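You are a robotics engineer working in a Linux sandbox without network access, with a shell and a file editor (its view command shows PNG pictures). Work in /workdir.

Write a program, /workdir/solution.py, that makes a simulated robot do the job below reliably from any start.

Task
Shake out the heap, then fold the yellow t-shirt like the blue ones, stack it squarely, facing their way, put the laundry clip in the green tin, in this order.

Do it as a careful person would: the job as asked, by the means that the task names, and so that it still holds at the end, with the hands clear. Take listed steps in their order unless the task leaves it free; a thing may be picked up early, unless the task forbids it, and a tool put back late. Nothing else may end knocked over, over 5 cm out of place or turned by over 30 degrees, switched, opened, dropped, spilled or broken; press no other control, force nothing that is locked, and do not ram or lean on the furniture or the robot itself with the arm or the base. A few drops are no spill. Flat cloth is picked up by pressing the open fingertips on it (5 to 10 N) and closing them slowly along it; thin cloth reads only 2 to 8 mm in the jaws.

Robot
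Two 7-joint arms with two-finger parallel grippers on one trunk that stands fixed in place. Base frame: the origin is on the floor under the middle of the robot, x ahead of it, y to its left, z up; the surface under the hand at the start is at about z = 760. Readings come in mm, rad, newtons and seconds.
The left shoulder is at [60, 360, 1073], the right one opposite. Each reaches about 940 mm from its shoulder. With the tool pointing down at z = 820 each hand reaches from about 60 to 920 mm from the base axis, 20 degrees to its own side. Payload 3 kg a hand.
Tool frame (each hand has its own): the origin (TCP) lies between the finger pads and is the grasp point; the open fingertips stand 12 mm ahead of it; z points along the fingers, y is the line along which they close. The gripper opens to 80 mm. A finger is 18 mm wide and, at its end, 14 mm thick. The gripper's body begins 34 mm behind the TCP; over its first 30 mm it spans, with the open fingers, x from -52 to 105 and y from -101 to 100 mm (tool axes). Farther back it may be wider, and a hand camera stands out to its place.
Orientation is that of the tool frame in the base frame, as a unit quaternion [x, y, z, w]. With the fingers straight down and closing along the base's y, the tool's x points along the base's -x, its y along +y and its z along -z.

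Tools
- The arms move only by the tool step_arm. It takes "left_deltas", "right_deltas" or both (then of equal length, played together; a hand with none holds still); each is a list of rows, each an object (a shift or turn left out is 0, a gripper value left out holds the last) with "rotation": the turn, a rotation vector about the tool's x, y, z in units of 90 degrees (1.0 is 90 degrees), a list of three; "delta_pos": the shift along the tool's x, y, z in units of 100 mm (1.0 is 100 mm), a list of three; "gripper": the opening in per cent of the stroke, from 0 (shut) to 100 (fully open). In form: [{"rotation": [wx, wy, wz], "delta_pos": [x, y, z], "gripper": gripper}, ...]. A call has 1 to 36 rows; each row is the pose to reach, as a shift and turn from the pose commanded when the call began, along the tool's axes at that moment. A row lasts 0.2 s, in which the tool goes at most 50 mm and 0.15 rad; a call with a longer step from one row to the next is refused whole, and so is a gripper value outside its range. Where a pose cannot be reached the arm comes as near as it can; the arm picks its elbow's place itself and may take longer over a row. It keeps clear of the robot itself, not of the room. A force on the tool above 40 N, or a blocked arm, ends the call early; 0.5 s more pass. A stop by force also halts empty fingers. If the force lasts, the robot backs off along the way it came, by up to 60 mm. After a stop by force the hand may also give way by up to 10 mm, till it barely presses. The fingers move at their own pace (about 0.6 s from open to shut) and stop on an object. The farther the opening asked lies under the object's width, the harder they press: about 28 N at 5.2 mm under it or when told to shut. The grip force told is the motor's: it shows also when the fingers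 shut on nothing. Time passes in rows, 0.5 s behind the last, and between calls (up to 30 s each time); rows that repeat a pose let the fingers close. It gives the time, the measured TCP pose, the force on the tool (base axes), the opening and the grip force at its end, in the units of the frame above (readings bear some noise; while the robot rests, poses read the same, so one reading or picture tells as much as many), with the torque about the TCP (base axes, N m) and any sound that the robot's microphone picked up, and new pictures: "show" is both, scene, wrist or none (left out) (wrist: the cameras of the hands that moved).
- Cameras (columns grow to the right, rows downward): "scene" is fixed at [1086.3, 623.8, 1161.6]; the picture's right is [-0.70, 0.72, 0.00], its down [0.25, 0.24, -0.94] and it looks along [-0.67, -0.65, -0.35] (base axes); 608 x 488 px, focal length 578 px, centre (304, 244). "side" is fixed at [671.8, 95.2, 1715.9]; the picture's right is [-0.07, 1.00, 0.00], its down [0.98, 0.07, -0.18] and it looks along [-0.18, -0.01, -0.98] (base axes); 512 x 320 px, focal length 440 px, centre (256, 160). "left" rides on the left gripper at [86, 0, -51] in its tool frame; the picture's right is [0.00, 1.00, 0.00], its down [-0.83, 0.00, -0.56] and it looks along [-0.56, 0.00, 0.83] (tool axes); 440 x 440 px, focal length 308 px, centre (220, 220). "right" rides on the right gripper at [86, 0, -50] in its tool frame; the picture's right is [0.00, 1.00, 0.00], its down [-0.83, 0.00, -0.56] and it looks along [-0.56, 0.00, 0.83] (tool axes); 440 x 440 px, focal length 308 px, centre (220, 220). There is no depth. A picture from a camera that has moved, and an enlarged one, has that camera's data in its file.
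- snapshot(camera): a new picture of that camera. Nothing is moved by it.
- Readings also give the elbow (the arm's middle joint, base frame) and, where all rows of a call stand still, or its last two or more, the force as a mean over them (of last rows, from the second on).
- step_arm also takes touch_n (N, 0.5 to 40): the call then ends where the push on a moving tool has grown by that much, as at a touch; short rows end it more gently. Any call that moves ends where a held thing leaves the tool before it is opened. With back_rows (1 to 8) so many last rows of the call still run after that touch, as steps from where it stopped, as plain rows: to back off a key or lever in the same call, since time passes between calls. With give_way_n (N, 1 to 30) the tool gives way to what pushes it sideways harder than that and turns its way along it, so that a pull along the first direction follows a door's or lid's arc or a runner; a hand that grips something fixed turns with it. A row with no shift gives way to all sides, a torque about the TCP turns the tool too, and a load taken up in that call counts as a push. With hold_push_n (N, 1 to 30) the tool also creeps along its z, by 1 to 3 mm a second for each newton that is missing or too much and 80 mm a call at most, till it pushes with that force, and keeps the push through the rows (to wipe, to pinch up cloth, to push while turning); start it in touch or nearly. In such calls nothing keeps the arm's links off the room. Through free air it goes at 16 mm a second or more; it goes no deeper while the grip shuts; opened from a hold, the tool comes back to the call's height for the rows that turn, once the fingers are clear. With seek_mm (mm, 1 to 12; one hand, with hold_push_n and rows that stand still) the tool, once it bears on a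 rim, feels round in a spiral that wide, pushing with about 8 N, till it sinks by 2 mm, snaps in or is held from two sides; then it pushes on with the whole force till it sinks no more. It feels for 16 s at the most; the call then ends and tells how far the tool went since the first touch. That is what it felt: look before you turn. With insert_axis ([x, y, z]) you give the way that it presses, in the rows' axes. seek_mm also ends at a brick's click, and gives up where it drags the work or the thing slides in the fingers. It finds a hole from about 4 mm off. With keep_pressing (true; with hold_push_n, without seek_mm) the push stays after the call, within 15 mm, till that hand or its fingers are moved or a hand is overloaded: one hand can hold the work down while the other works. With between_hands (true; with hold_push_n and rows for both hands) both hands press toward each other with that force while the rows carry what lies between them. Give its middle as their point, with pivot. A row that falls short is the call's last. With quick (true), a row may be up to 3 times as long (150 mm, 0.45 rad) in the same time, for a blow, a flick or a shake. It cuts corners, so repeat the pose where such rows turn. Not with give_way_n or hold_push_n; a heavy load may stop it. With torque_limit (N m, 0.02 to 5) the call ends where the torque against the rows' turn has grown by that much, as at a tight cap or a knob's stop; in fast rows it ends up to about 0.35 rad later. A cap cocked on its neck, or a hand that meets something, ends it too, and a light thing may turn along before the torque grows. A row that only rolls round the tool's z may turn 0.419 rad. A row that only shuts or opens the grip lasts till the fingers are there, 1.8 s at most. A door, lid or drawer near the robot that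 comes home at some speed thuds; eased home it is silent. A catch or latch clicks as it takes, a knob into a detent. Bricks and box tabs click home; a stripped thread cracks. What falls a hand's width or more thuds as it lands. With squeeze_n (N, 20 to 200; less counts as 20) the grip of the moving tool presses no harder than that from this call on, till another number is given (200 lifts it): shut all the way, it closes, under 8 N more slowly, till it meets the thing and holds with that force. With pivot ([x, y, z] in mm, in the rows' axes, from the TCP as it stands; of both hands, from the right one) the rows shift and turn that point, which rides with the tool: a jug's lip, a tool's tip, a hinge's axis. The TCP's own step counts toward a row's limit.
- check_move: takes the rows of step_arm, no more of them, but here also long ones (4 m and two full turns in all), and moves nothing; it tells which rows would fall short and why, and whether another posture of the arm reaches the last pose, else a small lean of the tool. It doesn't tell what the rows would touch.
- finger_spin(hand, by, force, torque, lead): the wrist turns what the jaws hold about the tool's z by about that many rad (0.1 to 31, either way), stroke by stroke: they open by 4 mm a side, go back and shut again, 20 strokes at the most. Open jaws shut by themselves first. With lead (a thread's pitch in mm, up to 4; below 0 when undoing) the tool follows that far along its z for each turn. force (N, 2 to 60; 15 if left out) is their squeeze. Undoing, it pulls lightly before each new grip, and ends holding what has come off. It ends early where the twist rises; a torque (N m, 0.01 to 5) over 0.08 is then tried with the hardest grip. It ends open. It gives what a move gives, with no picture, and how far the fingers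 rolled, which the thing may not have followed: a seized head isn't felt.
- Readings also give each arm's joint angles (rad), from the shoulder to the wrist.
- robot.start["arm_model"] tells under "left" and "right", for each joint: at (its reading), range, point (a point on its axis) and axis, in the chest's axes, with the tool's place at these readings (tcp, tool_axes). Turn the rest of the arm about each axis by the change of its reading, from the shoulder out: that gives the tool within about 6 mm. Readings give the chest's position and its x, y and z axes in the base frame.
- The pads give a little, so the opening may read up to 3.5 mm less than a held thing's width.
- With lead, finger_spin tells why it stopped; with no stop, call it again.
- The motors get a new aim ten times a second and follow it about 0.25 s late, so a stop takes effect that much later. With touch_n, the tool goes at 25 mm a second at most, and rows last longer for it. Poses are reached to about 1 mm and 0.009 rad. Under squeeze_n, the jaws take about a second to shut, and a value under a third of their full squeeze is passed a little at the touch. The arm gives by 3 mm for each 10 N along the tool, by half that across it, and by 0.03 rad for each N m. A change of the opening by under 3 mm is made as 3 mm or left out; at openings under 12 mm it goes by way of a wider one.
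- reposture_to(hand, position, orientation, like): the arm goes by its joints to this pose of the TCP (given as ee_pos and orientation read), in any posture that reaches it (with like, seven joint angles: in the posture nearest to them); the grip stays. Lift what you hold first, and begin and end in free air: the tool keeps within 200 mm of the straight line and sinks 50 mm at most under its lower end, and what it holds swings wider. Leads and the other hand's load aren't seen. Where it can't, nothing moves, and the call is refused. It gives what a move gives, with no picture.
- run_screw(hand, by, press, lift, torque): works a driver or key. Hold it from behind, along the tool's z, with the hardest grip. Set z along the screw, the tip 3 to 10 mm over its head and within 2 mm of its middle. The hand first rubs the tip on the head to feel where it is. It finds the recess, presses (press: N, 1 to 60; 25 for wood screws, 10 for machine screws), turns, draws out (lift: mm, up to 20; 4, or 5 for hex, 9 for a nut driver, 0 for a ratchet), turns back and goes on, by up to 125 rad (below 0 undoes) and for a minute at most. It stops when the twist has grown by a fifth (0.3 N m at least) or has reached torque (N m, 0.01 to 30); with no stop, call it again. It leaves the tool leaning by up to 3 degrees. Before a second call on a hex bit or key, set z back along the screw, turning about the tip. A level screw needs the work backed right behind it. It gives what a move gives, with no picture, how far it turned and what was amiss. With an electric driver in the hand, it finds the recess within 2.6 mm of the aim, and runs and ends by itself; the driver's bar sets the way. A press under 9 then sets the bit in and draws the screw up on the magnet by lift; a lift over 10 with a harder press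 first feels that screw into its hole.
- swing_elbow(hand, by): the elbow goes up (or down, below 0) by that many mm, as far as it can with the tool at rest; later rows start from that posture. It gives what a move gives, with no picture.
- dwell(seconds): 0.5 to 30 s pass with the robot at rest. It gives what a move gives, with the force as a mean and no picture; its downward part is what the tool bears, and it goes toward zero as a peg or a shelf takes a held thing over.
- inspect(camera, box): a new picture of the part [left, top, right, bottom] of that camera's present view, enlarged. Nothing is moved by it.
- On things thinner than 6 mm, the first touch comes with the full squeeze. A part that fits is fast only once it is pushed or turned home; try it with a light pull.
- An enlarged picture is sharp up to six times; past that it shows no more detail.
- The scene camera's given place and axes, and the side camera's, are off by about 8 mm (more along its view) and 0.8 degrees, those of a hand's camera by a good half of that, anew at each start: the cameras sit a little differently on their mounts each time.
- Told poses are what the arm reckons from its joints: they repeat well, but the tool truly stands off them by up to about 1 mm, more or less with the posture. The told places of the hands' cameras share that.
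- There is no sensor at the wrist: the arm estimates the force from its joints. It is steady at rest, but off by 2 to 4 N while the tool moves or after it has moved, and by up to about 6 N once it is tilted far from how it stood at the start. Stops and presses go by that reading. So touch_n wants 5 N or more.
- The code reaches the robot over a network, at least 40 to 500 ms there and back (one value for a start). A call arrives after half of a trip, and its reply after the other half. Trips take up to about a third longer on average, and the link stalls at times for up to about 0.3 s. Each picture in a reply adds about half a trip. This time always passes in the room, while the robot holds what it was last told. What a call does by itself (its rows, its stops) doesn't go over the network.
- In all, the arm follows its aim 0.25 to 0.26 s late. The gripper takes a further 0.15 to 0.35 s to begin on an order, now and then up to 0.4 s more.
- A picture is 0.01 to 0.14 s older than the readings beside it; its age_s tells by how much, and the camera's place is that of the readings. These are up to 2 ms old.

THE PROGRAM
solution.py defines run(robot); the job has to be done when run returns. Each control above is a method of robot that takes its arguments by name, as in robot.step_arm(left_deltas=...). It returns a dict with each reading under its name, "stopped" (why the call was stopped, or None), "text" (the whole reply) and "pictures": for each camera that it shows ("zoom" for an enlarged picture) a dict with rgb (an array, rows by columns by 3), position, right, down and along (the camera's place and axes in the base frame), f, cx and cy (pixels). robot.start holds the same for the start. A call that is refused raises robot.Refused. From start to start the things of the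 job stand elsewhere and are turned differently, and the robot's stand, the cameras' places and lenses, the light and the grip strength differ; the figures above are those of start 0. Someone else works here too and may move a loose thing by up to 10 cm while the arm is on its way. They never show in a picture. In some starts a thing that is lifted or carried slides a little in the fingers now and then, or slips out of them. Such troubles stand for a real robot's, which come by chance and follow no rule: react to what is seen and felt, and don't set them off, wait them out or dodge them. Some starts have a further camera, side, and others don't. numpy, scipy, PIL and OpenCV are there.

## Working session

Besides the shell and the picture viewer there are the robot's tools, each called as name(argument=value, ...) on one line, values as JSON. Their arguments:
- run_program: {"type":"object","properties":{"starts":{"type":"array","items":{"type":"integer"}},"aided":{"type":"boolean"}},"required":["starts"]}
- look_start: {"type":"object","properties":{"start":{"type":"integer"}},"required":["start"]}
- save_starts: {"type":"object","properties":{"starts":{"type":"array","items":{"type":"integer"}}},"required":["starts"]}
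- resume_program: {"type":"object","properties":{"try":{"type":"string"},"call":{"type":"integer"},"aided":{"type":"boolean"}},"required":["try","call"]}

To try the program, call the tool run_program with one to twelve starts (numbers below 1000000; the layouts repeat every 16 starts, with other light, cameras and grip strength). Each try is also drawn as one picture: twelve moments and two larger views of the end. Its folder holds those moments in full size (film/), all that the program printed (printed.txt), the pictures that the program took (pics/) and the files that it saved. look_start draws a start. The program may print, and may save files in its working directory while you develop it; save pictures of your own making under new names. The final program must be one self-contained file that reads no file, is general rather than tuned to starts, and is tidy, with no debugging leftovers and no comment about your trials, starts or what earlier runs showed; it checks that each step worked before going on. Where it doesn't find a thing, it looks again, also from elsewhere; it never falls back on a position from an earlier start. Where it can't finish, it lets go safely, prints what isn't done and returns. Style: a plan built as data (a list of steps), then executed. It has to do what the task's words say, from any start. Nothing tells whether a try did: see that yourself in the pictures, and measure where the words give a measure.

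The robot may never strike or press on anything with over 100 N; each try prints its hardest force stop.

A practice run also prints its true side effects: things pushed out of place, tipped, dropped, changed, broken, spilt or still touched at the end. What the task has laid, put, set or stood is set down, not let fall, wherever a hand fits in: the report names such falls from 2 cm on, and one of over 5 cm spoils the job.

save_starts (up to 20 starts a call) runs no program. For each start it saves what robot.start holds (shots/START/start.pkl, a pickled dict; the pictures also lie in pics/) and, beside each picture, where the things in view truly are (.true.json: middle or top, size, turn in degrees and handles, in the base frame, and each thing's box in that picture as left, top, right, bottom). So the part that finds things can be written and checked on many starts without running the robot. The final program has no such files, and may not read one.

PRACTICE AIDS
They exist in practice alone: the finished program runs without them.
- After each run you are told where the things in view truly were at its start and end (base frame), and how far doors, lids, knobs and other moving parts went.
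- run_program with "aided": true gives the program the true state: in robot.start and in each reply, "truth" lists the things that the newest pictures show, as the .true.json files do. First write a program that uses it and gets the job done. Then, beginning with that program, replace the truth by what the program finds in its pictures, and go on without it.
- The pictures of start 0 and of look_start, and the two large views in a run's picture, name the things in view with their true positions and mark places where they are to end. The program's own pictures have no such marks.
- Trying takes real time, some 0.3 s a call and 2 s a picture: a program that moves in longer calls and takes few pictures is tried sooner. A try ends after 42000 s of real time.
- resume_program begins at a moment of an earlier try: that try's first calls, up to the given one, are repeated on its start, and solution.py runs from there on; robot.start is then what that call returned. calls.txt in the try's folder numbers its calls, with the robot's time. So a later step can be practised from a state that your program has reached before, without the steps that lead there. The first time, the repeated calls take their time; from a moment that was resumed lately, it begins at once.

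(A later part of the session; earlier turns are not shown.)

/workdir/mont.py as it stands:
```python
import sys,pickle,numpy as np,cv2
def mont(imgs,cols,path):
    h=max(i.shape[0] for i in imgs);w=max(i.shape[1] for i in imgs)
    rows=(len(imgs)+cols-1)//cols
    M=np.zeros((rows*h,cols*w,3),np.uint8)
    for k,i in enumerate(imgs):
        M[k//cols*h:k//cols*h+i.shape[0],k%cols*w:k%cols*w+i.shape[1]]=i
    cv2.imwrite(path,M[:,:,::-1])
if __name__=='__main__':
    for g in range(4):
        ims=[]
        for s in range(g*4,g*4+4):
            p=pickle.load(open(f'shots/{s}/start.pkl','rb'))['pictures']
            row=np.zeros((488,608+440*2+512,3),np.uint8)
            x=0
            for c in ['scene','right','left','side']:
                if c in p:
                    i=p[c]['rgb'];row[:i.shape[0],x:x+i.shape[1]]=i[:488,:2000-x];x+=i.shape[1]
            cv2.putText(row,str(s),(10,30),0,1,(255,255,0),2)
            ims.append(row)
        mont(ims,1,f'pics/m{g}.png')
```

```bash
cd /workdir; python3 -c "
import json,glob,pickle
for s in [1,6,8]:
    T={}
    for f in glob.glob(f'shots/{s}/pics/*.true.json'):
        for t in json.load(open(f))['things']: T[t['name']+str(t.get('centre'))]=t
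    print(s)
    for t in T.values(): print('  ',t)
"
```

```text
1
   {'name': 'yellow t-shirt', 'centre': [707.0, 103.0, 793.0], 'corners': [[733.0, 200.0, 772.0], [611.0, 163.0, 762.0], [684.0, 6.0, 763.0], [806.0, 60.0, 761.0]], 'top_z': 884.0, 'own_corners': [[645.0, 103.0, 762.0], [700.0, 110.0, 761.0], [739.0, 9.0, 761.0], [664.0, 175.0, 761.0]], 'lies_open': 0.19, 'neck': [796.0, 83.0, 762.0], 'box': [0, 145, 68, 258]}
   {'name': 'laundry clip', 'centre': [634.0, 349.0, 768.0], 'size': [80.0, 23.0, 16.0], 'yaw': 124.0, 'tilt': 0, 'foot_top_z': [760.0, 776.0], 'box': [125, 142, 175, 183]}
   {'name': 'tee tin', 'top': [623.0, 522.0, 764.0], 'size': [112.0, 72.0], 'yaw': -101.0}
   {'name': 'shallow wicker basket', 'centre': [684.0, -263.0, 790.0], 'size': [270.0, 220.0, 60.0], 'yaw': -92.0, 'tilt': 0, 'foot_top_z': [760.0, 820.0]}
   {'name': 'green tin', 'centre': [623.0, 522.0, 775.0], 'size': [120.0, 80.0, 30.0], 'yaw': -101.0, 'tilt': 0, 'foot_top_z': [760.0, 790.0], 'box': [227, 119, 324, 190]}
   {'name': 'cup of rice', 'centre': [940.0, -30.0, 786.0], 'size': [165.0, 78.0, 52.0], 'yaw': 0.0, 'tilt': 0, 'foot_top_z': [760.0, 812.0], 'handles': [[989.0, -30.0, 810.0]]}
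   {'name': 'walnut', 'centre': [898.0, -159.0, 783.0], 'size': [40.0, 32.0, 32.0], 'yaw': -150.0, 'tilt': 0, 'foot_top_z': [767.0, 799.0]}
   {'name': 'walnut', 'centre': [898.0, -201.0, 783.0], 'size': [40.0, 32.0, 32.0], 'yaw': -30.0, 'tilt': 0, 'foot_top_z': [767.0, 799.0]}
   {'name': 'nut bowl', 'centre': [910.0, -180.0, 781.0], 'size': [160.0, 156.0, 42.0], 'yaw': 0.0, 'tilt': 0, 'foot_top_z': [760.0, 802.0]}
   {'name': 'folded blue t-shirt', 'centre': [823.0, 384.0, 795.0], 'size': [189.0, 229.0, 21.0], 'yaw': -87.0, 'tilt': 0, 'foot_top_z': [785.0, 806.0], 'box': [120, 215, 238, 313]}
   {'name': 'walnut', 'centre': [934.0, -180.0, 783.0], 'size': [40.0, 32.0, 32.0], 'yaw': 90.0, 'tilt': 0, 'foot_top_z': [767.0, 799.0]}
6
   {'name': 'yellow t-shirt', 'centre': [707.0, -97.0, 793.0], 'corners': [[733.0, 0.0, 772.0], [611.0, -37.0, 762.0], [684.0, -194.0, 763.0], [806.0, -140.0, 761.0]], 'top_z': 884.0, 'own_corners': [[645.0, -97.0, 762.0], [700.0, -90.0, 761.0], [739.0, -191.0, 761.0], [664.0, -25.0, 761.0]], 'lies_open': 0.19, 'neck': [796.0, -117.0, 762.0], 'box': [0, 151, 9, 186]}
   {'name': 'laundry clip', 'centre': [628.0, 133.0, 768.0], 'size': [80.0, 23.0, 16.0], 'yaw': 81.0, 'tilt': 0, 'foot_top_z': [760.0, 776.0], 'box': [47, 84, 119, 111]}
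   {'name': 'tee tin', 'top': [626.0, 349.0, 764.0], 'size': [112.0, 72.0], 'yaw': -83.0}
   {'name': 'green tin', 'centre': [626.0, 349.0, 775.0], 'size': [120.0, 80.0, 30.0], 'yaw': -83.0, 'tilt': 0, 'foot_top_z': [760.0, 790.0], 'box': [210, 57, 318, 141]}
   {'name': 'cup of rice', 'centre': [940.0, -230.0, 786.0], 'size': [165.0, 78.0, 52.0], 'yaw': 0.0, 'tilt': 0, 'foot_top_z': [760.0, 812.0], 'handles': [[989.0, -230.0, 810.0]]}
   {'name': 'walnut', 'centre': [898.0, -359.0, 783.0], 'size': [40.0, 32.0, 32.0], 'yaw': -150.0, 'tilt': 0, 'foot_top_z': [767.0, 799.0]}
   {'name': 'shallow wicker basket', 'centre': [691.0, -488.0, 790.0], 'size': [270.0, 220.0, 60.0], 'yaw': -90.0, 'tilt': 0, 'foot_top_z': [760.0, 820.0]}
   {'name': 'folded blue t-shirt', 'centre': [840.0, 168.0, 795.0], 'size': [189.0, 229.0, 21.0], 'yaw': -98.0, 'tilt': 0, 'foot_top_z': [785.0, 806.0], 'box': [69, 179, 195, 300]}
   {'name': 'walnut', 'centre': [898.0, -401.0, 783.0], 'size': [40.0, 32.0, 32.0], 'yaw': -30.0, 'tilt': 0, 'foot_top_z': [767.0, 799.0]}
   {'name': 'nut bowl', 'centre': [910.0, -380.0, 781.0], 'size': [160.0, 156.0, 42.0], 'yaw': 0.0, 'tilt': 0, 'foot_top_z': [760.0, 802.0]}
   {'name': 'folded blue t-shirt', 'centre': [849.0, 153.0, 774.0], 'size': [189.0, 229.0, 21.0], 'yaw': -101.0, 'tilt': 0, 'foot_top_z': [762.0, 786.0], 'box': [75, 174, 194, 197]}
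   {'name': 'walnut', 'centre': [934.0, -380.0, 783.0], 'size': [40.0, 32.0, 32.0], 'yaw': 90.0, 'tilt': 0, 'foot_top_z': [767.0, 799.0]}
   {'name': 'flat wooden tray', 'centre': [846.0, 164.0, 764.0], 'size': [240.0, 270.0, 9.0], 'yaw': -99.0, 'tilt': 0, 'foot_top_z': [760.0, 769.0], 'box': [49, 151, 223, 304]}
8
   {'name': 'yellow t-shirt', 'centre': [703.0, -3.0, 793.0], 'corners': [[726.0, 94.0, 763.0], [604.0, 40.0, 761.0], [677.0, -100.0, 771.0], [799.0, -63.0, 762.0]], 'top_z': 884.0, 'own_corners': [[765.0, -3.0, 762.0], [710.0, -10.0, 761.0], [671.0, 91.0, 761.0], [746.0, -75.0, 761.0]], 'lies_open': 0.2, 'neck': [614.0, 17.0, 762.0], 'box': [0, 213, 58, 320]}
   {'name': 'laundry clip', 'centre': [635.0, 252.0, 768.0], 'size': [80.0, 23.0, 16.0], 'yaw': -72.0, 'tilt': 0, 'foot_top_z': [760.0, 776.0], 'box': [126, 208, 187, 239]}
   {'name': 'tee tin', 'top': [620.0, 398.0, 764.0], 'size': [112.0, 72.0], 'yaw': -93.0}
   {'name': 'green tin', 'centre': [620.0, 398.0, 775.0], 'size': [120.0, 80.0, 30.0], 'yaw': -93.0, 'tilt': 0, 'foot_top_z': [760.0, 790.0], 'box': [220, 186, 323, 251]}
   {'name': 'shallow wicker basket', 'centre': [686.0, -345.0, 790.0], 'size': [270.0, 220.0, 60.0], 'yaw': -91.0, 'tilt': 0, 'foot_top_z': [760.0, 820.0]}
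   {'name': 'folded blue t-shirt', 'centre': [836.0, 279.0, 795.0], 'size': [189.0, 229.0, 21.0], 'yaw': -92.0, 'tilt': 0, 'foot_top_z': [785.0, 806.0], 'box': [123, 286, 241, 373]}
```

look_start(start=6)

```text
time: 0.0
left_ee_pos: [627.2, 296.7, 1100.0]
left_orientation: [0.0, 1.0, 0.0, 0.0]
left_ft_force: [0.0, 0.0, 0.0]
left_torque: [0.0, 0.0, 0.0]
left_opening: 79.9
left_gripper_force: 0.0
left_joint angles: [0.049, 0.049, 0.063, 1.932, -0.003, 1.161, 0.113]
left_elbow: [156.9, 350.0, 1385.0]
right_ee_pos: [665.3, -211.5, 1051.8]
right_orientation: [0.0, 1.0, 0.0, 0.0]
right_ft_force: [0.0, 0.0, 0.0]
right_torque: [0.0, 0.0, 0.0]
right_opening: 79.9
right_gripper_force: 0.0
right_joint angles: [0.166, 0.243, 0.08, 1.801, -0.021, 1.1, 0.255]
right_elbow: [213.0, -328.0, 1359.9]
chest position: [-0.0, -0.1, 1073.1]
chest axes: [[1.0, 0.0, 0.0], [0.0, 1.0, 0.0], [0.0, 0.0, 1.0]]
pictures: runs/002_start6/pics/000_scene.png, runs/002_start6/pics/000_right.png, runs/002_start6/pics/000_left.png, runs/002_start6/pics/000_side.png
```

View /workdir/runs/002_start6/pics/000_left.png

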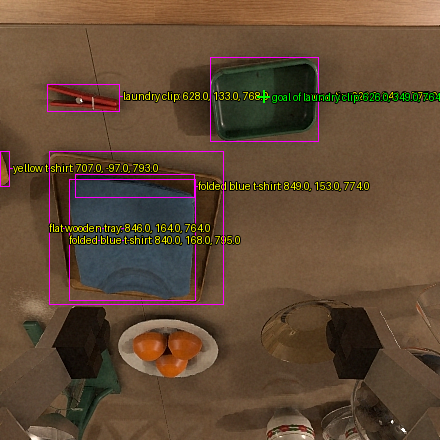

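```bash
cd /workdir; ls -R runs | head -30; ls
```

```text
runs:
002_start6

runs/002_start6:
pics

runs/002_start6/pics:
000_left.json
000_left.png
000_right.json
000_right.png
000_scene.json
000_scene.png
000_side.json
000_side.png
mont.py
pics
runs
shots
start0
```

```bash
mkdir -p /workdir/dev && cd /workdir/dev && cat > base.py <<'E'
import time
import numpy as np
import cv2
from scipy.spatial.transform import Rotation as Rot

HANDS = ("left", "right")
DOWN = np.diag([-1.0, 1.0, -1.0])


def pose_down(yaw=0.0, pitch=0.0, roll=0.0):
    """Tool axes: fingers down, tilted forward by pitch and sideways by roll, turned by yaw (degrees)."""
    return (Rot.from_euler("z", yaw, degrees=True) * Rot.from_euler("y", -pitch, degrees=True)
            * Rot.from_euler("x", roll, degrees=True)).as_matrix() @ DOWN


class Bot:
    def __init__(self, robot):
        self.robot = robot
        self.now = robot.start

    def pos(self, h):
        return np.array(self.now[h + "_ee_pos"], float)

    def rot(self, h):
        return Rot.from_quat(self.now[h + "_orientation"]).as_matrix()

    def opening(self, h):
        return self.now[h + "_opening"]

    def force(self, h):
        return np.array(self.now[h + "_ft_force"], float)

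    def rows(self, h, poses):
        p0, R0 = self.pos(h), self.rot(h)
        out = []
        for p, R, g in poses:
            row = {"delta_pos": (R0.T @ (np.asarray(p, float) - p0) / 100).tolist(),
                   "rotation": (Rot.from_matrix(R0.T @ R).as_rotvec() / (np.pi / 2)).tolist()}
            if g is not None:
                row["gripper"] = float(np.clip(g / 0.8, 0, 100))
            out.append(row)
        return out

    def play(self, paths, **kw):
        n = max(len(p) for p in paths.values())
        for i in range(0, n, 36):
            args = {}
            for h, p in paths.items():
                p = list(p) + [p[-1]] * (n - len(p))
                args[h + "_deltas"] = self.rows(h, p[i:i + 36])
            k = dict(kw)
            if i + 36 < n:
                k.pop("show", None)
            self.now = self.robot.step_arm(**args, **k)
            if self.now["stopped"]:
                print("stopped:", self.now["stopped"])
                break
        return self.now

    def path(self, way, step=45.0, turn=0.135):
        cur = {h: (self.pos(h), self.rot(h)) for w in way for h in w if h in HANDS}
        out = {h: [] for h in cur}
        for w in way:
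            goal = {}
            n = w.get("rows", 1)
            for h in cur:
                t = tuple(w.get(h, ())) + (None,) * 3
                p = cur[h][0] if t[0] is None else np.asarray(t[0], float)
                R = cur[h][1] if t[1] is None else t[1]
                rv = Rot.from_matrix(cur[h][1].T @ R).as_rotvec()
                goal[h] = (p, rv, t[2], R)
                n = max(n, int(np.ceil(np.linalg.norm(p - cur[h][0]) / w.get("step", step))),
                        int(np.ceil(np.linalg.norm(rv) / turn)))
            for h, (p, rv, g, R) in goal.items():
                for k in range(1, n + 1):
                    out[h].append((cur[h][0] + (p - cur[h][0]) * k / n,
                                   cur[h][1] @ Rot.from_rotvec(rv * k / n).as_matrix(), g))
                cur[h] = (p, R)
        return out

    def go(self, *way, step=45.0, turn=0.135, **kw):
        return self.play(self.path(way, step, turn), **kw)

    def snap(self, cam):
        return self.robot.snapshot(camera=cam)["pictures"][cam]


def truth(b, name="yellow t-shirt"):
    t = b.now.get("truth")
    if isinstance(t, dict):
        t = t.get("things")
    for x in t or []:
        if x["name"] == name:
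            return x
E
cat > e1.py <<'E'
def run(robot):
    b = Bot(robot)
    t0=time.time()
    print(robot.start.get('truth'))
    y = truth(b); c=np.array(y['centre'])
    D=pose_down()
    b.go({'left':([560,c[1]+450,1350],pose_down(0,-25)),'right':([720,c[1]-50,1330],pose_down(0,-25))},show='both')
    print(b.now['text'], time.time()-t0)
    b.go({'right':([c[0],c[1],960],D)},show='wrist')
    b.go({'right':([c[0],c[1],845],D)},step=25)
    print(b.now['text'], time.time()-t0)
    b.go({'right':(None,None,0),'rows':4},show='both')
    print(b.now['text'], time.time()-t0)
    b.go({'right':([c[0]-80,c[1],1330],D),'left':([600,c[1]+420,1120],pose_down(-90,50))},show='both')
    print(b.now['text'], time.time()-t0, truth(b))
    b.snap('side')
E
cat > /workdir/mk.sh <<'E'
#!/bin/bash
cd /workdir/dev; cat "$@" > /workdir/solution.py; python3 -m py_compile /workdir/solution.py && echo built
E
chmod +x /workdir/mk.sh; /workdir/mk.sh base.py e1.py
```

```text
built
```

run_program(starts=[0], aided=true)

```text
start 0: the program ran to its end; ended at 14 s after 6 calls; force stops 0; side effects: child tee is still touched; picture: runs/003_start0/film.png
truly, at the start (base frame, mm): yellow t-shirt middle [707.0, -97.0, 793.0], its own corners (two of the hem, then the upper outer ends) [[645.0, -97.0, 762.0], [700.0, -90.0, 761.0], [739.0, -191.0, 761.0], [664.0, -25.0, 761.0]], the middle of its top edge [796.0, -117.0, 762.0], 19% lying open; laundry clip middle [623.0, 158.0, 768.0], turned 70.0 degrees; tee tin top [616.0, 305.0, 764.0], turned -84.0 degrees; green tin middle [616.0, 305.0, 775.0], turned -84.0 degrees
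truly, at the end (base frame, mm): yellow t-shirt middle [620.0, -95.0, 1221.0], its own corners (two of the hem, then the upper outer ends) [[582.0, -117.0, 1120.0], [607.0, -76.0, 1198.0], [680.0, -105.0, 1122.0], [559.0, -59.0, 1078.0]], the middle of its top edge [660.0, -50.0, 1150.0], 13% lying open; laundry clip middle [623.0, 158.0, 768.0], turned 70.0 degrees; tee tin top [616.0, 305.0, 764.0], turned -84.0 degrees; green tin middle [616.0, 305.0, 775.0], turned -84.0 degrees; folded blue t-shirt middle [866.0, 181.0, 795.0], turned -75.0 degrees
rce: [0.3, 0.1, 0.3]
right_torque: [0.05, 0.11, -0.01]
right_opening: 80.1
right_gripper_force: 0.1
right_joint angles: [0.335, 0.731, 0.059, 1.588, -0.061, 0.819, 0.419]
right_elbow: [316.0, -266.2, 1253.0]
right joints allow a turn about the tool's z of: [2.094, -4.538]
chest position: [-0.3, -0.0, 1073.1]
chest axes: [[1.0, 0.0, 0.0002], [0.0, 1.0, 0.0], [-0.0002, 0.0, 1.0]] 32.48237466812134
time: 9.8
left_ee_pos: [555.0, 357.9, 1273.8]
left_orientation: [0.001, 0.988, -0.001, -0.154]
left_ft_force: [0.4, 0.9, 1.9]
left_mean force: [0.37, 0.97, 1.9]
left_torque: [-0.09, -0.07, -0.2]
left_opening: 80.1
left_gripper_force: 0.1
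left_joint angles: [-0.016, 0.051, 0.019, 1.44, 0.002, 1.96, 0.003]
left_elbow: [158.0, 360.1, 1384.0]
right_ee_pos: [707.3, -97.4, 845.2]
right_orientation: [-0.001, 1.0, -0.001, 0.002]
right_ft_force: [0.3, -0.2, -0.1]
right_mean force: [0.4, -0.17, -0.08]
right_torque: [0.05, 0.12, -0.02]
right_opening: 5.3
right_gripper_force: 27.5
right_joint angles: [0.335, 0.731, 0.059, 1.59, -0.061, 0.817, 0.421]
right_elbow: [316.0, -266.2, 1253.0]
right joints allow a turn about the tool's z of: [2.094, -4.538]
chest position: [-0.1, -0.0, 1073.1]
chest axes: [[1.0, 0.0, 0.0], [0.0, 1.0, 0.0], [0.0, 0.0, 1.0]] 112.39556217193604
time: 13.7
left_ee_pos: [600.5, 323.4, 1119.5]
left_orientation: [0.64, 0.642, -0.299, 0.298]
left_ft_force: [-1.0, -0.7, 0.1]
left_torque: [0.0, 0.06, -0.21]
left_opening: 80.1
left_gripper_force: 0.1
left_joint angles: [-0.021, 0.033, -0.185, 2.011, 0.867, 1.417, -2.059]
left_elbow: [151.1, 377.0, 1386.2]
right_ee_pos: [628.2, -97.5, 1330.0]
right_orientation: [-0.001, 1.0, -0.001, -0.002]
right_ft_force: [-0.4, -1.0, 0.3]
right_torque: [0.07, -0.02, -0.1]
right_opening: 5.3
right_gripper_force: 27.8
right_joint angles: [0.375, 0.438, 0.099, 0.773, -0.045, 1.936, 0.449]
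right_elbow: [251.1, -276.0, 1324.0]
left joints allow a turn about the tool's z of: [1.571, -4.014]
right joints allow a turn about the tool's z of: [1.571, -4.189]
chest position: [-0.0, 0.1, 1073.1]
chest axes: [[1.0, 0.0, -0.0001], [0.0, 1.0, -0.0001], [0.0001, 0.0001, 1.0]] 195.74268889427185 {'name': 'yellow t-shirt', 'centre': [620.0, -95.0, 1221.0], 'corners': [[614.0, -22.0, 1122.0], [530.0, -111.0, 1137.0], [621.0, -162.0, 1173.0], [711.0, -95.0, 1210.0]], 'top_z': 1358.0, 'own_corners': [[579.0, -120.0, 1120.0], [607.0, -78.0, 1197.0], [678.0, -104.0, 1122.0], [559.0, -59.0, 1078.0]], 'lies_open': 0.13, 'neck': [656.0, -50.0, 1150.0]}
```

```bash
cd /workdir/runs/003_start0; ls . pics film; cat calls.txt | cut -c1-200; grep -E "^chest axes" printed.txt | cut -c1-120; head -c 1500 printed.txt
```

```text
.:
calls.txt
film
film.png
pics
printed.txt
solution.py

film:
00_0s.png
01_0s.png
02_2s.png
03_2s.png
04_2s.png
05_10s.png
06_10s.png
07_14s.png
08_14s.png
09_14s.png
10_14s.png
11_14s.png

pics:
000_left.json
000_left.png
000_right.json
000_right.png
000_scene.json
000_scene.png
000_side.json
000_side.png
001_left.json
001_left.png
001_right.json
001_right.png
001_scene.json
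001_scene.png
002_right.json
002_right.png
004_right.json
004_right.png
004_scene.json
004_scene.png
005_left.json
005_left.png
005_right.json
005_right.png
005_scene.json
005_scene.png
006_side.json
006_side.png
1 2.1 s step_arm
2 4.7 s step_arm
3 6.5 s step_arm
4 9.8 s step_arm
5 13.7 s step_arm
6 14.2 s snapshot
chest axes: [[1.0, 0.0, 0.0], [0.0, 1.0, 0.0], [0.0, 0.0, 1.0]] 8.096643209457397
chest axes: [[1.0, 0.0, 0.0002], [0.0, 1.0, 0.0], [-0.0002, 0.0, 1.0]] 32.48237466812134
chest axes: [[1.0, 0.0, 0.0], [0.0, 1.0, 0.0], [0.0, 0.0, 1.0]] 112.39556217193604
chest axes: [[1.0, 0.0, -0.0001], [0.0, 1.0, -0.0001], [0.0001, 0.0001, 1.0]] 195.74268889427185 {'name': 'yellow t-shir
[{'name': 'yellow t-shirt', 'centre': [707.0, -97.0, 793.0], 'corners': [[733.0, 0.0, 772.0], [611.0, -37.0, 762.0], [684.0, -194.0, 763.0], [806.0, -140.0, 761.0]], 'top_z': 884.0, 'own_corners': [[645.0, -97.0, 762.0], [700.0, -90.0, 761.0], [739.0, -191.0, 761.0], [664.0, -25.0, 761.0]], 'lies_open': 0.19, 'neck': [796.0, -117.0, 762.0]}, {'name': 'laundry clip', 'centre': [623.0, 158.0, 768.0], 'size': [80.0, 23.0, 16.0], 'yaw': 70.0, 'tilt': 0, 'foot_top_z': [760.0, 776.0]}, {'name': 'tee tin', 'top': [616.0, 305.0, 764.0], 'size': [112.0, 72.0], 'yaw': -84.0}, {'name': 'green tin', 'centre': [616.0, 305.0, 775.0], 'size': [120.0, 80.0, 30.0], 'yaw': -84.0, 'tilt': 0, 'foot_top_z': [760.0, 790.0]}]
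time: 2.1
left_ee_pos: [555.1, 357.8, 1273.5]
left_orientation: [0.001, 0.988, -0.001, -0.154]
left_ft_force: [1.3, -0.6, 0.9]
left_torque: [-0.01, 0.05, -0.3]
left_opening: 80.1
left_gripper_force: 0.1
left_joint angles: [-0.016, 0.051, 0.019, 1.442, 0.002, 1.96, 0.003]
left_elbow: [158.1, 359.9, 1385.1]
right_ee_pos: [660.5, -139.3, 1236.2]
right_orientation: [-0.001, 0.991, 0.001, -0.134]
right_ft_force: [0.2, 0.2, -0.2]
right_torque: [-0.02, 0.09, 0.01]
right_opening: 80.1
right_gripper_force: 0.1
right_joint angles: [0.3, 0.686, 0.045, 0.585, 0.07, 2.124, 0.365]
right_elbow: [311.0, -278.0, 1265.1]
right hand out of reach, approached as far as the arm can: row 5 (row 5: the arm is stretched; short by 27.0 mm and 0.035 rad)
left joints allow a turn about the tool's z of: [
```

View /workdir/runs/003_start0/film.png

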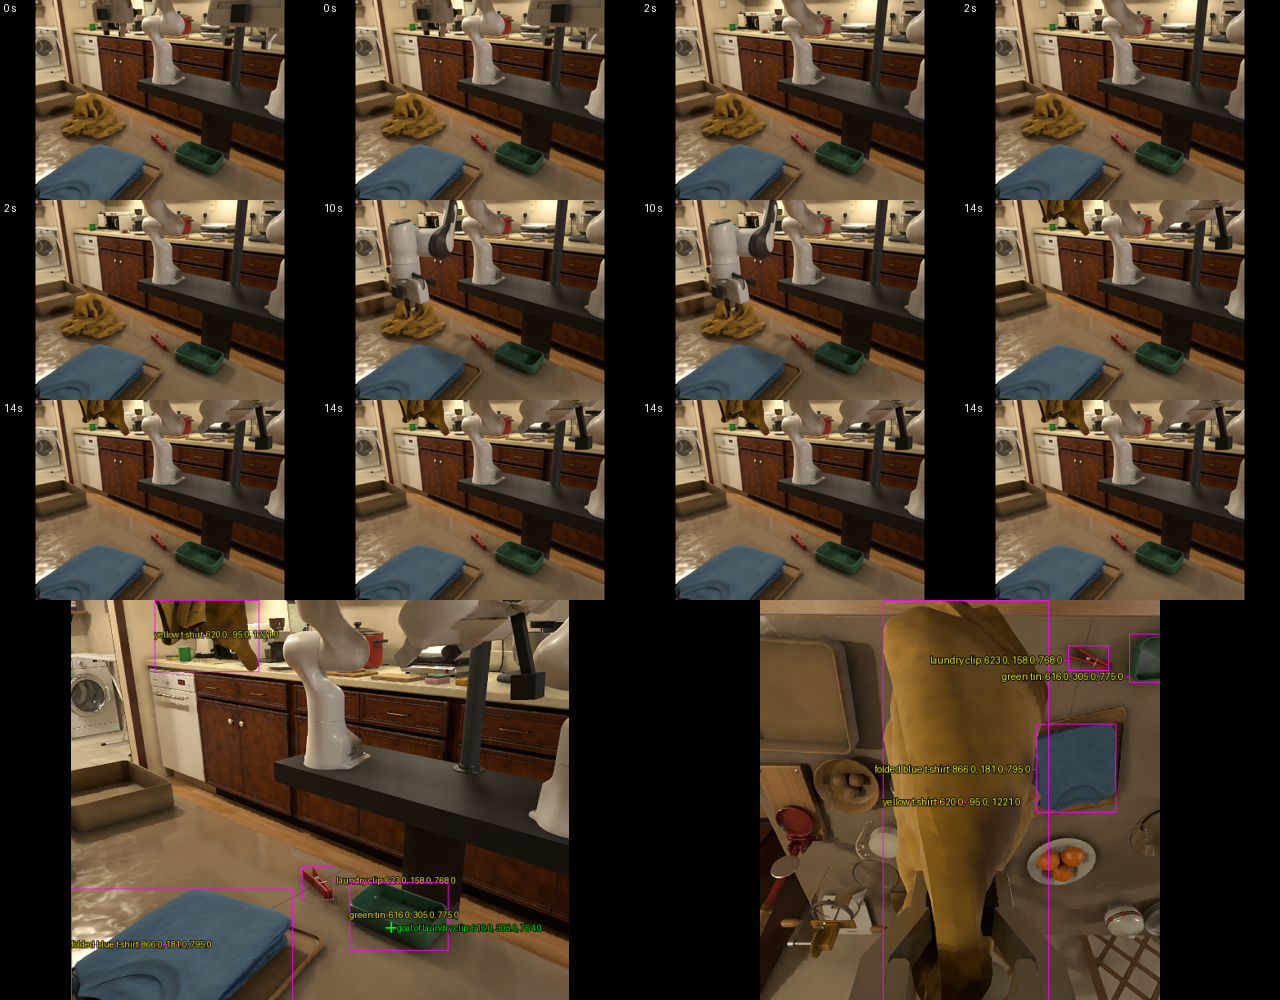

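```bash
cd /workdir; cat > show.py <<'E'
import sys,cv2,numpy as np,glob,os
# usage: show.py out cols size files...
out,cols,size=sys.argv[1],int(sys.argv[2]),int(sys.argv[3])
fs=sys.argv[4:]
ims=[]
for f in fs:
    i=cv2.imread(f); s=size/max(i.shape[:2]); i=cv2.resize(i,None,fx=s,fy=s,interpolation=cv2.INTER_AREA if s<1 else cv2.INTER_CUBIC)
    cv2.putText(i,os.path.basename(f)[:-4],(3,14),0,0.45,(0,255,255),1); ims.append(i)
h=max(i.shape[0] for i in ims);w=max(i.shape[1] for i in ims)
M=np.zeros(((len(ims)+cols-1)//cols*h,cols*w,3),np.uint8)
for k,i in enumerate(ims): M[k//cols*h:k//cols*h+i.shape[0],k%cols*w:k%cols*w+i.shape[1]]=i
cv2.imwrite('pics/'+out+'.png',M)
E
R=runs/003_start0/pics; python3 show.py a 3 440 $R/001_left.png $R/001_right.png $R/002_right.png $R/004_right.png $R/005_left.png $R/006_side.png
```

```text
(no output)
```

View /workdir/pics/a.png

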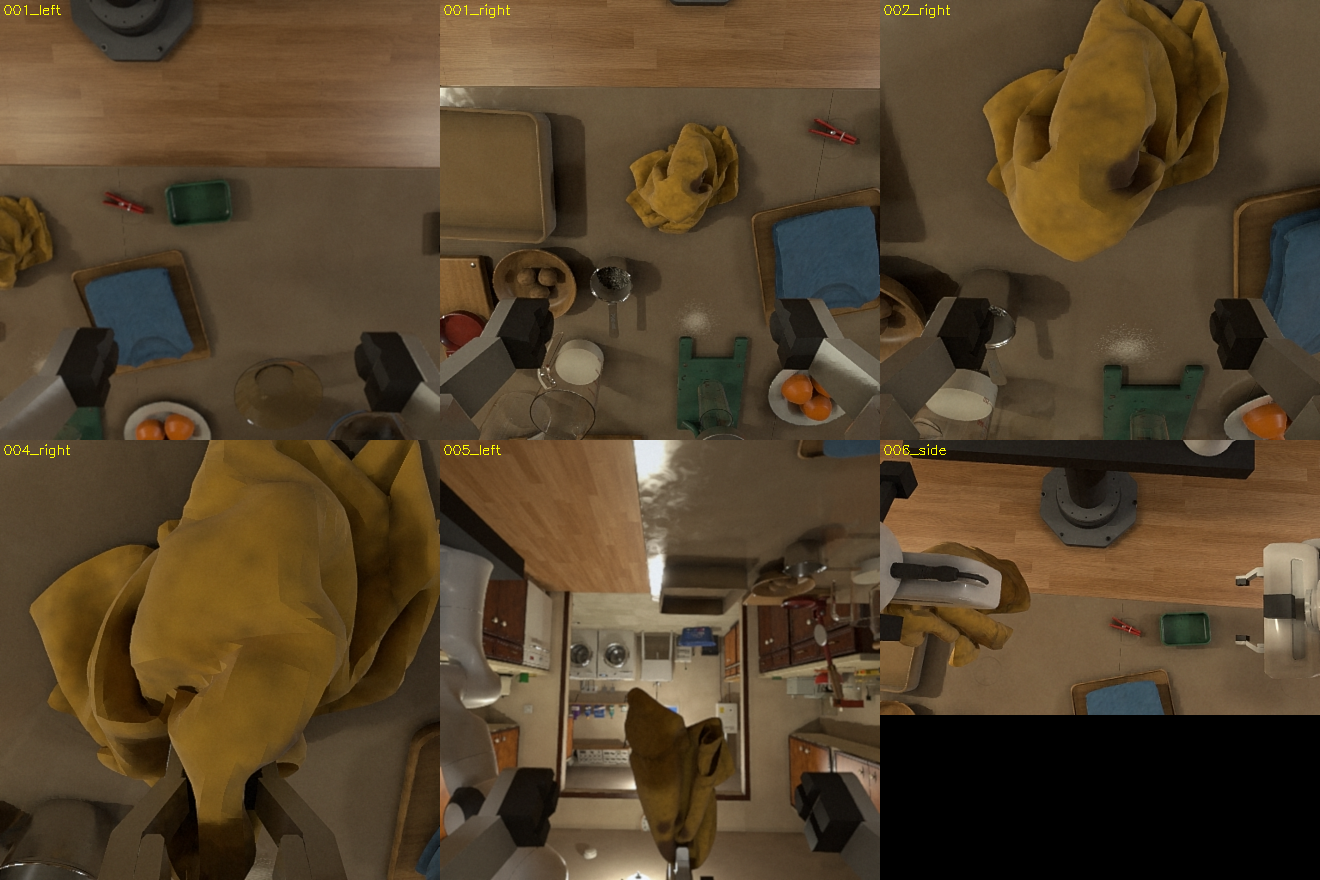

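```bash
cd /workdir; which gcc g++ cc clang tcc; cat > dev/u.py <<'E'
import json,glob,pickle,cv2,numpy as np,sys
sys.path.insert(0,'/workdir')
from mont import mont
def load(f):
    f=f[:-4] if f.endswith('.png') else f
    p=json.load(open(f+'.json'))
    for k in ('position','right','down','along'): p[k]=np.array(p[k])
    p['rgb']=cv2.imread(f+'.png')[:,:,::-1].copy()
    return p
def start(s): return pickle.load(open(f'/workdir/shots/{s}/start.pkl','rb'))
def things(s):
    T={}
    for f in glob.glob(f'/workdir/shots/{s}/pics/*.true.json'):
        for t in json.load(open(f))['things']: T[t['name']]=t
    return T
def proj(p,P):
    d=np.asarray(P,float)-p['position']; z=d@p['along']
    return np.stack([p['cx']+p['f']*(d@p['right'])/z,p['cy']+p['f']*(d@p['down'])/z],-1)
def ortho(p,x0,x1,y0,y1,z=760,res=1.0):
    X,Y=np.meshgrid(np.arange(x1,x0,-res),np.arange(y1,y0,-res),indexing='ij')
    uv=proj(p,np.stack([X,Y,np.full_like(X,z)],-1)).astype(np.float32)
    return cv2.remap(p['rgb'],uv[...,0]-.5,uv[...,1]-.5,cv2.INTER_CUBIC)
E
cat > dev/t1.py <<'E'
from u import *
a=ortho(load('/workdir/runs/003_start0/pics/001_right'),450,1200,-600,700,res=1.25)
b=ortho(load('/workdir/runs/003_start0/pics/001_left'),450,1200,-600,700,res=1.25)
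a[:,:400]=b[:,:400]
a=np.clip(a*1.5,0,255).astype(np.uint8)
for x in range(500,1200,100):
    r=int((1200-x)/1.25); cv2.line(a,(0,r),(a.shape[1],r),(255,255,255),1); cv2.putText(a,str(x),(0,r-2),0,.4,(255,255,0))
for y in range(-500,700,100):
    c=int((700-y)/1.25); cv2.line(a,(c,0),(c,a.shape[0]),(255,255,255),1); cv2.putText(a,str(y),(c,12),0,.4,(255,255,0))
cv2.imwrite('/workdir/pics/a.png',a[:,:,::-1])
for s in range(16):
    st=start(s);T=things(s);c=np.array(T['yellow t-shirt']['centre'])
    out=[]
    for cam in ('right','left'):
        p=st['pictures'][cam];hsv=cv2.cvtColor(cv2.GaussianBlur(p['rgb'],(0,0),1).astype(np.float32)/255,cv2.COLOR_RGB2HSV)
        def at(P,r=6):
            u,v=proj(p,P).astype(int)
            if not(r<u<440-r and r<v<440-r): return '-'
            h=np.median(hsv[v-r:v+r,u-r:u+r].reshape(-1,3),0); return '%3d %.2f %.2f'%tuple(h)
        if cam=='right': out+=['shirt',at(c,15),'table',at([620,c[1]-170,760]),'floor',at([300,c[1]-100,0]),'bask',at([690,c[1]-330,762]),'bowl',at([850,c[1]-283,795],3)]
        else: out+=['tableL',at([760,c[1]+520,760])]
    print(s,*out)
E
cd dev; python3 t1.py
```

```text
0 shirt  37 0.79 0.42 table  33 0.47 0.25 floor - bask - bowl  31 0.67 0.19 tableL  33 0.41 0.36
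1 shirt  35 0.78 0.54 table  30 0.45 0.40 floor - bask  30 0.54 0.45 bowl  31 0.68 0.28 tableL  29 0.44 0.39
2 shirt  33 0.81 0.38 table  29 0.48 0.38 floor - bask  30 0.56 0.42 bowl  27 0.66 0.25 tableL  29 0.42 0.35
3 shirt  37 0.78 0.31 table  33 0.44 0.22 floor  29 0.56 0.37 bask  34 0.49 0.29 bowl  32 0.50 0.26 tableL  28 0.39 0.33
4 shirt  32 0.79 0.47 table  28 0.48 0.49 floor - bask  29 0.57 0.53 bowl  25 0.81 0.15 tableL  28 0.45 0.51
5 shirt  35 0.78 0.53 table  29 0.46 0.40 floor - bask  30 0.57 0.46 bowl  29 0.70 0.32 tableL  27 0.42 0.27
6 shirt  35 0.78 0.57 table  31 0.44 0.45 floor - bask  31 0.56 0.42 bowl  30 0.71 0.33 tableL  27 0.48 0.40
7 shirt  35 0.78 0.42 table  32 0.44 0.42 floor - bask  33 0.54 0.42 bowl  28 0.76 0.15 tableL  33 0.37 0.34
8 shirt  34 0.76 0.59 table  29 0.51 0.28 floor - bask  30 0.58 0.51 bowl  30 0.69 0.37 tableL  31 0.41 0.44
9 shirt  37 0.74 0.59 table  33 0.39 0.43 floor - bask - bowl  32 0.64 0.38 tableL  31 0.36 0.33
10 shirt  35 0.81 0.41 table  28 0.51 0.22 floor - bask  31 0.54 0.36 bowl  21 0.82 0.07 tableL  31 0.42 0.30
11 shirt  37 0.75 0.65 table  35 0.43 0.60 floor - bask  35 0.54 0.64 bowl  32 0.66 0.47 tableL  33 0.41 0.65
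12 shirt  34 0.81 0.49 table  28 0.48 0.39 floor - bask  29 0.54 0.43 bowl  25 0.67 0.08 tableL  26 0.46 0.34
13 shirt  33 0.80 0.36 table  27 0.53 0.20 floor - bask  29 0.56 0.34 bowl  29 0.63 0.28 tableL  29 0.39 0.34
14 shirt  34 0.76 0.62 table  29 0.48 0.51 floor - bask  32 0.55 0.69 bowl  29 0.65 0.44 tableL  33 0.42 0.63
15 shirt  35 0.76 0.61 table  30 0.42 0.51 floor - bask - bowl  30 0.65 0.42 tableL  28 0.41 0.35which: no gcc in (/usr/local/sbin:/usr/local/bin:/usr/sbin:/usr/bin:/sbin:/bin)
which: no g++ in (/usr/local/sbin:/usr/local/bin:/usr/sbin:/usr/bin:/sbin:/bin)
which: no cc in (/usr/local/sbin:/usr/local/bin:/usr/sbin:/usr/bin:/sbin:/bin)
which: no clang in (/usr/local/sbin:/usr/local/bin:/usr/sbin:/usr/bin:/sbin:/bin)
which: no tcc in (/usr/local/sbin:/usr/local/bin:/usr/sbin:/usr/bin:/sbin:/bin)
```

View /workdir/pics/a.png

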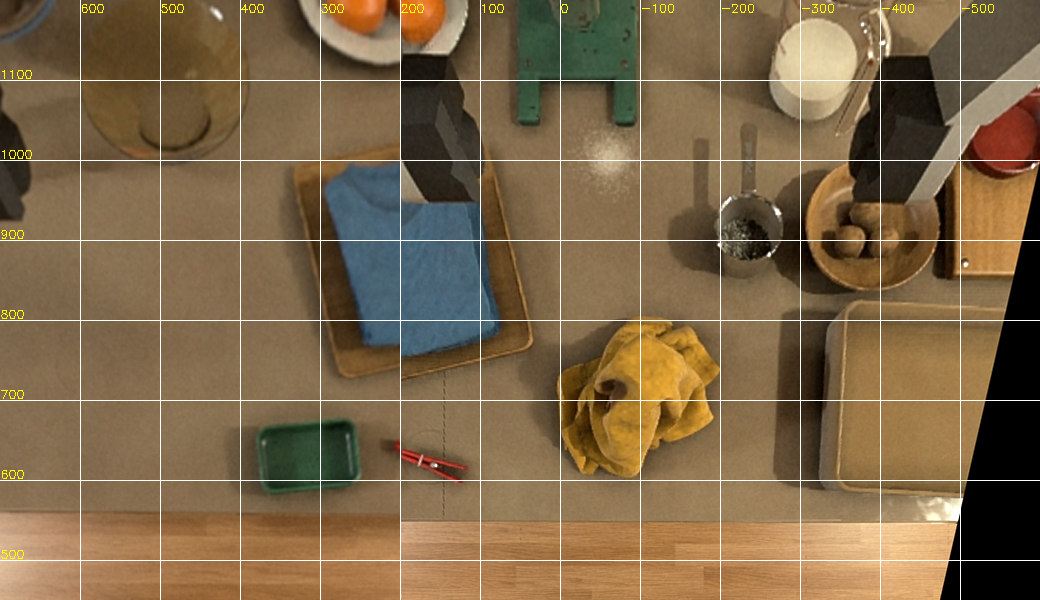

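```bash
cd /workdir/dev; cat > vis.py <<'E'
TABLE = 760.0


def project(pic, P):
    d = np.asarray(P, float) - pic["position"]
    z = d @ pic["along"]
    return np.stack([pic["cx"] + pic["f"] * (d @ pic["right"]) / z,
                     pic["cy"] + pic["f"] * (d @ pic["down"]) / z], -1)


def rays(pic, uv):
    uv = np.asarray(uv, float)
    return (np.asarray(pic["along"]) + (uv[..., :1] - pic["cx"]) / pic["f"] * np.asarray(pic["right"])
            + (uv[..., 1:] - pic["cy"]) / pic["f"] * np.asarray(pic["down"]))


def on_plane(pic, uv, z):
    r = rays(pic, uv)
    return pic["position"] + r * ((z - pic["position"][2]) / np.minimum(r[..., 2:], -1e-3))


def chroma(rgb):
    v = np.log(cv2.GaussianBlur(rgb.astype(np.float32), (0, 0), 0.8) + 2.0)
    return v[..., 0] - v[..., 1], v[..., 1] - v[..., 2], v[..., 1]


def yellow(pic):
    rg, gb, g = chroma(pic["rgb"])
    m = ((gb - 0.5 * rg > 0.6) & (rg < 0.68) & (rg > 0.1)).astype(np.uint8)
    m = cv2.morphologyEx(m, cv2.MORPH_OPEN, np.ones((3, 3), np.uint8))
    n, lab, st, _ = cv2.connectedComponentsWithStats(m)
    if n < 2:
        return m
    return (lab == 1 + np.argmax(st[1:, 4])).astype(np.uint8)


def mask_points(pic, m, z):
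    v, u = np.nonzero(m)
    return on_plane(pic, np.stack([u + 0.5, v + 0.5], -1), z)
E
cat > e2.py <<'E'
T0=time.time()
def log(b,tag):
    t=truth(b) or {}
    print('%-10s t=%.1f real=%.0f'%(tag,b.now['time'],time.time()-T0),'L',b.pos('left').round(),b.opening('left'),b.force('left'),'R',b.pos('right').round(),b.opening('right'),b.force('right'))
    if t: print('      own',[[int(v) for v in c] for c in t['own_corners']],'neck',t['neck'],'open',t['lies_open'],'top',t['top_z'])
    for l in b.now['text'].split('\n'):
        if 'reach' in l or 'short' in l or 'sound' in l or 'left the' in l: print('      !',l[:200])

def pinch(b,h,p,R,gap=56):
    b.go({h:([p[0],p[1],TABLE+70],R,gap)},{h:([p[0],p[1],TABLE+19],R,gap),'step':25})
    log(b,'above')
    P=b.pos(h)
    b.play({h:[(P,R,g) for g in [gap]*4+list(np.linspace(gap,0,7)[1:])+[0]*2]},hold_push_n=7,show='wrist')
    log(b,'pinched')

def shake(b,hs,amp=(0,0,-70),n=2):
    paths={}
    for h in hs:
        P,R=b.pos(h),b.rot(h)
        paths[h]=[(P+np.array(amp)*k,R,None) for k in [1,0]*n+[0]]
    b.play(paths,quick=True)

def tip(pic,d):
    P=mask_points(pic,yellow(pic),TABLE+6)
    s=P[:,:2]@d
    e=P[s>s.max()-4].mean(0)
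    near=P[np.linalg.norm(P-e,axis=1)<45].mean(0)
    u=(near-e)/np.linalg.norm(near-e)
    return e,u

def run(robot):
    b = Bot(robot)
    y = truth(b); c=np.array(y['centre']); y0=c[1]
    D=pose_down(); RL=pose_down(-90); RR=pose_down(90)
    b.go({'right':([c[0]-20,y0,1000],RR),'left':([640,y0+330,1080],RL)},{'right':([c[0],y0,930],RR)},{'right':([c[0],y0,845],RR),'step':30},{'right':(None,None,0),'rows':4},
         {'right':([660,y0+40,1200],RR)})
    shake(b,['right'])
    b.go({'right':([660,y0+110,1130],RR)},{'right':([660,y0+90,1030],RR)},{'right':([660,y0-130,880],RR)},{'left':([660,y0+110,1020],RL)},show='both')
    log(b,'laid1')
    e,u=tip(b.now['pictures']['left'],np.array([0,1.]))
    print('tip',e,u)
    pinch(b,'left',e+22*u,RL)
    b.go({'right':(None,None,80),'left':([660,y0+60,900],None),'rows':4},{'right':([660,y0-330,1080],RR),'left':([620,y0,1400],RL)})
    shake(b,['left'])
    b.go({'left':([620,y0-50,1400],RL)},show='both'); b.snap('right')
    log(b,'hang2')
    b.go({'left':([650,y0-120,1340],RL)},{'left':([660,y0-80,1260],RL)},{'left':([660,y0+200,1030],RL)},{'right':([660,y0-130,1020],RR)},show='both')
    log(b,'laid2')
    e,u=tip(b.now['pictures']['right'],np.array([0,-1.]))
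    print('tip',e,u)
    pinch(b,'right',e+22*u,RR)
    b.go({'right':([620,y0-200,1200],RR),'left':([620,y0+200,1200],RL)},show='both')
    log(b,'both')
    b.go({'right':([620,y0-320,1200],RR),'left':([620,y0+320,1200],RL)},step=10,touch_n=6,show='both')
    log(b,'stretch')
    b.snap('side')
E
/workdir/mk.sh base.py vis.py e2.py
```

```text
built
```

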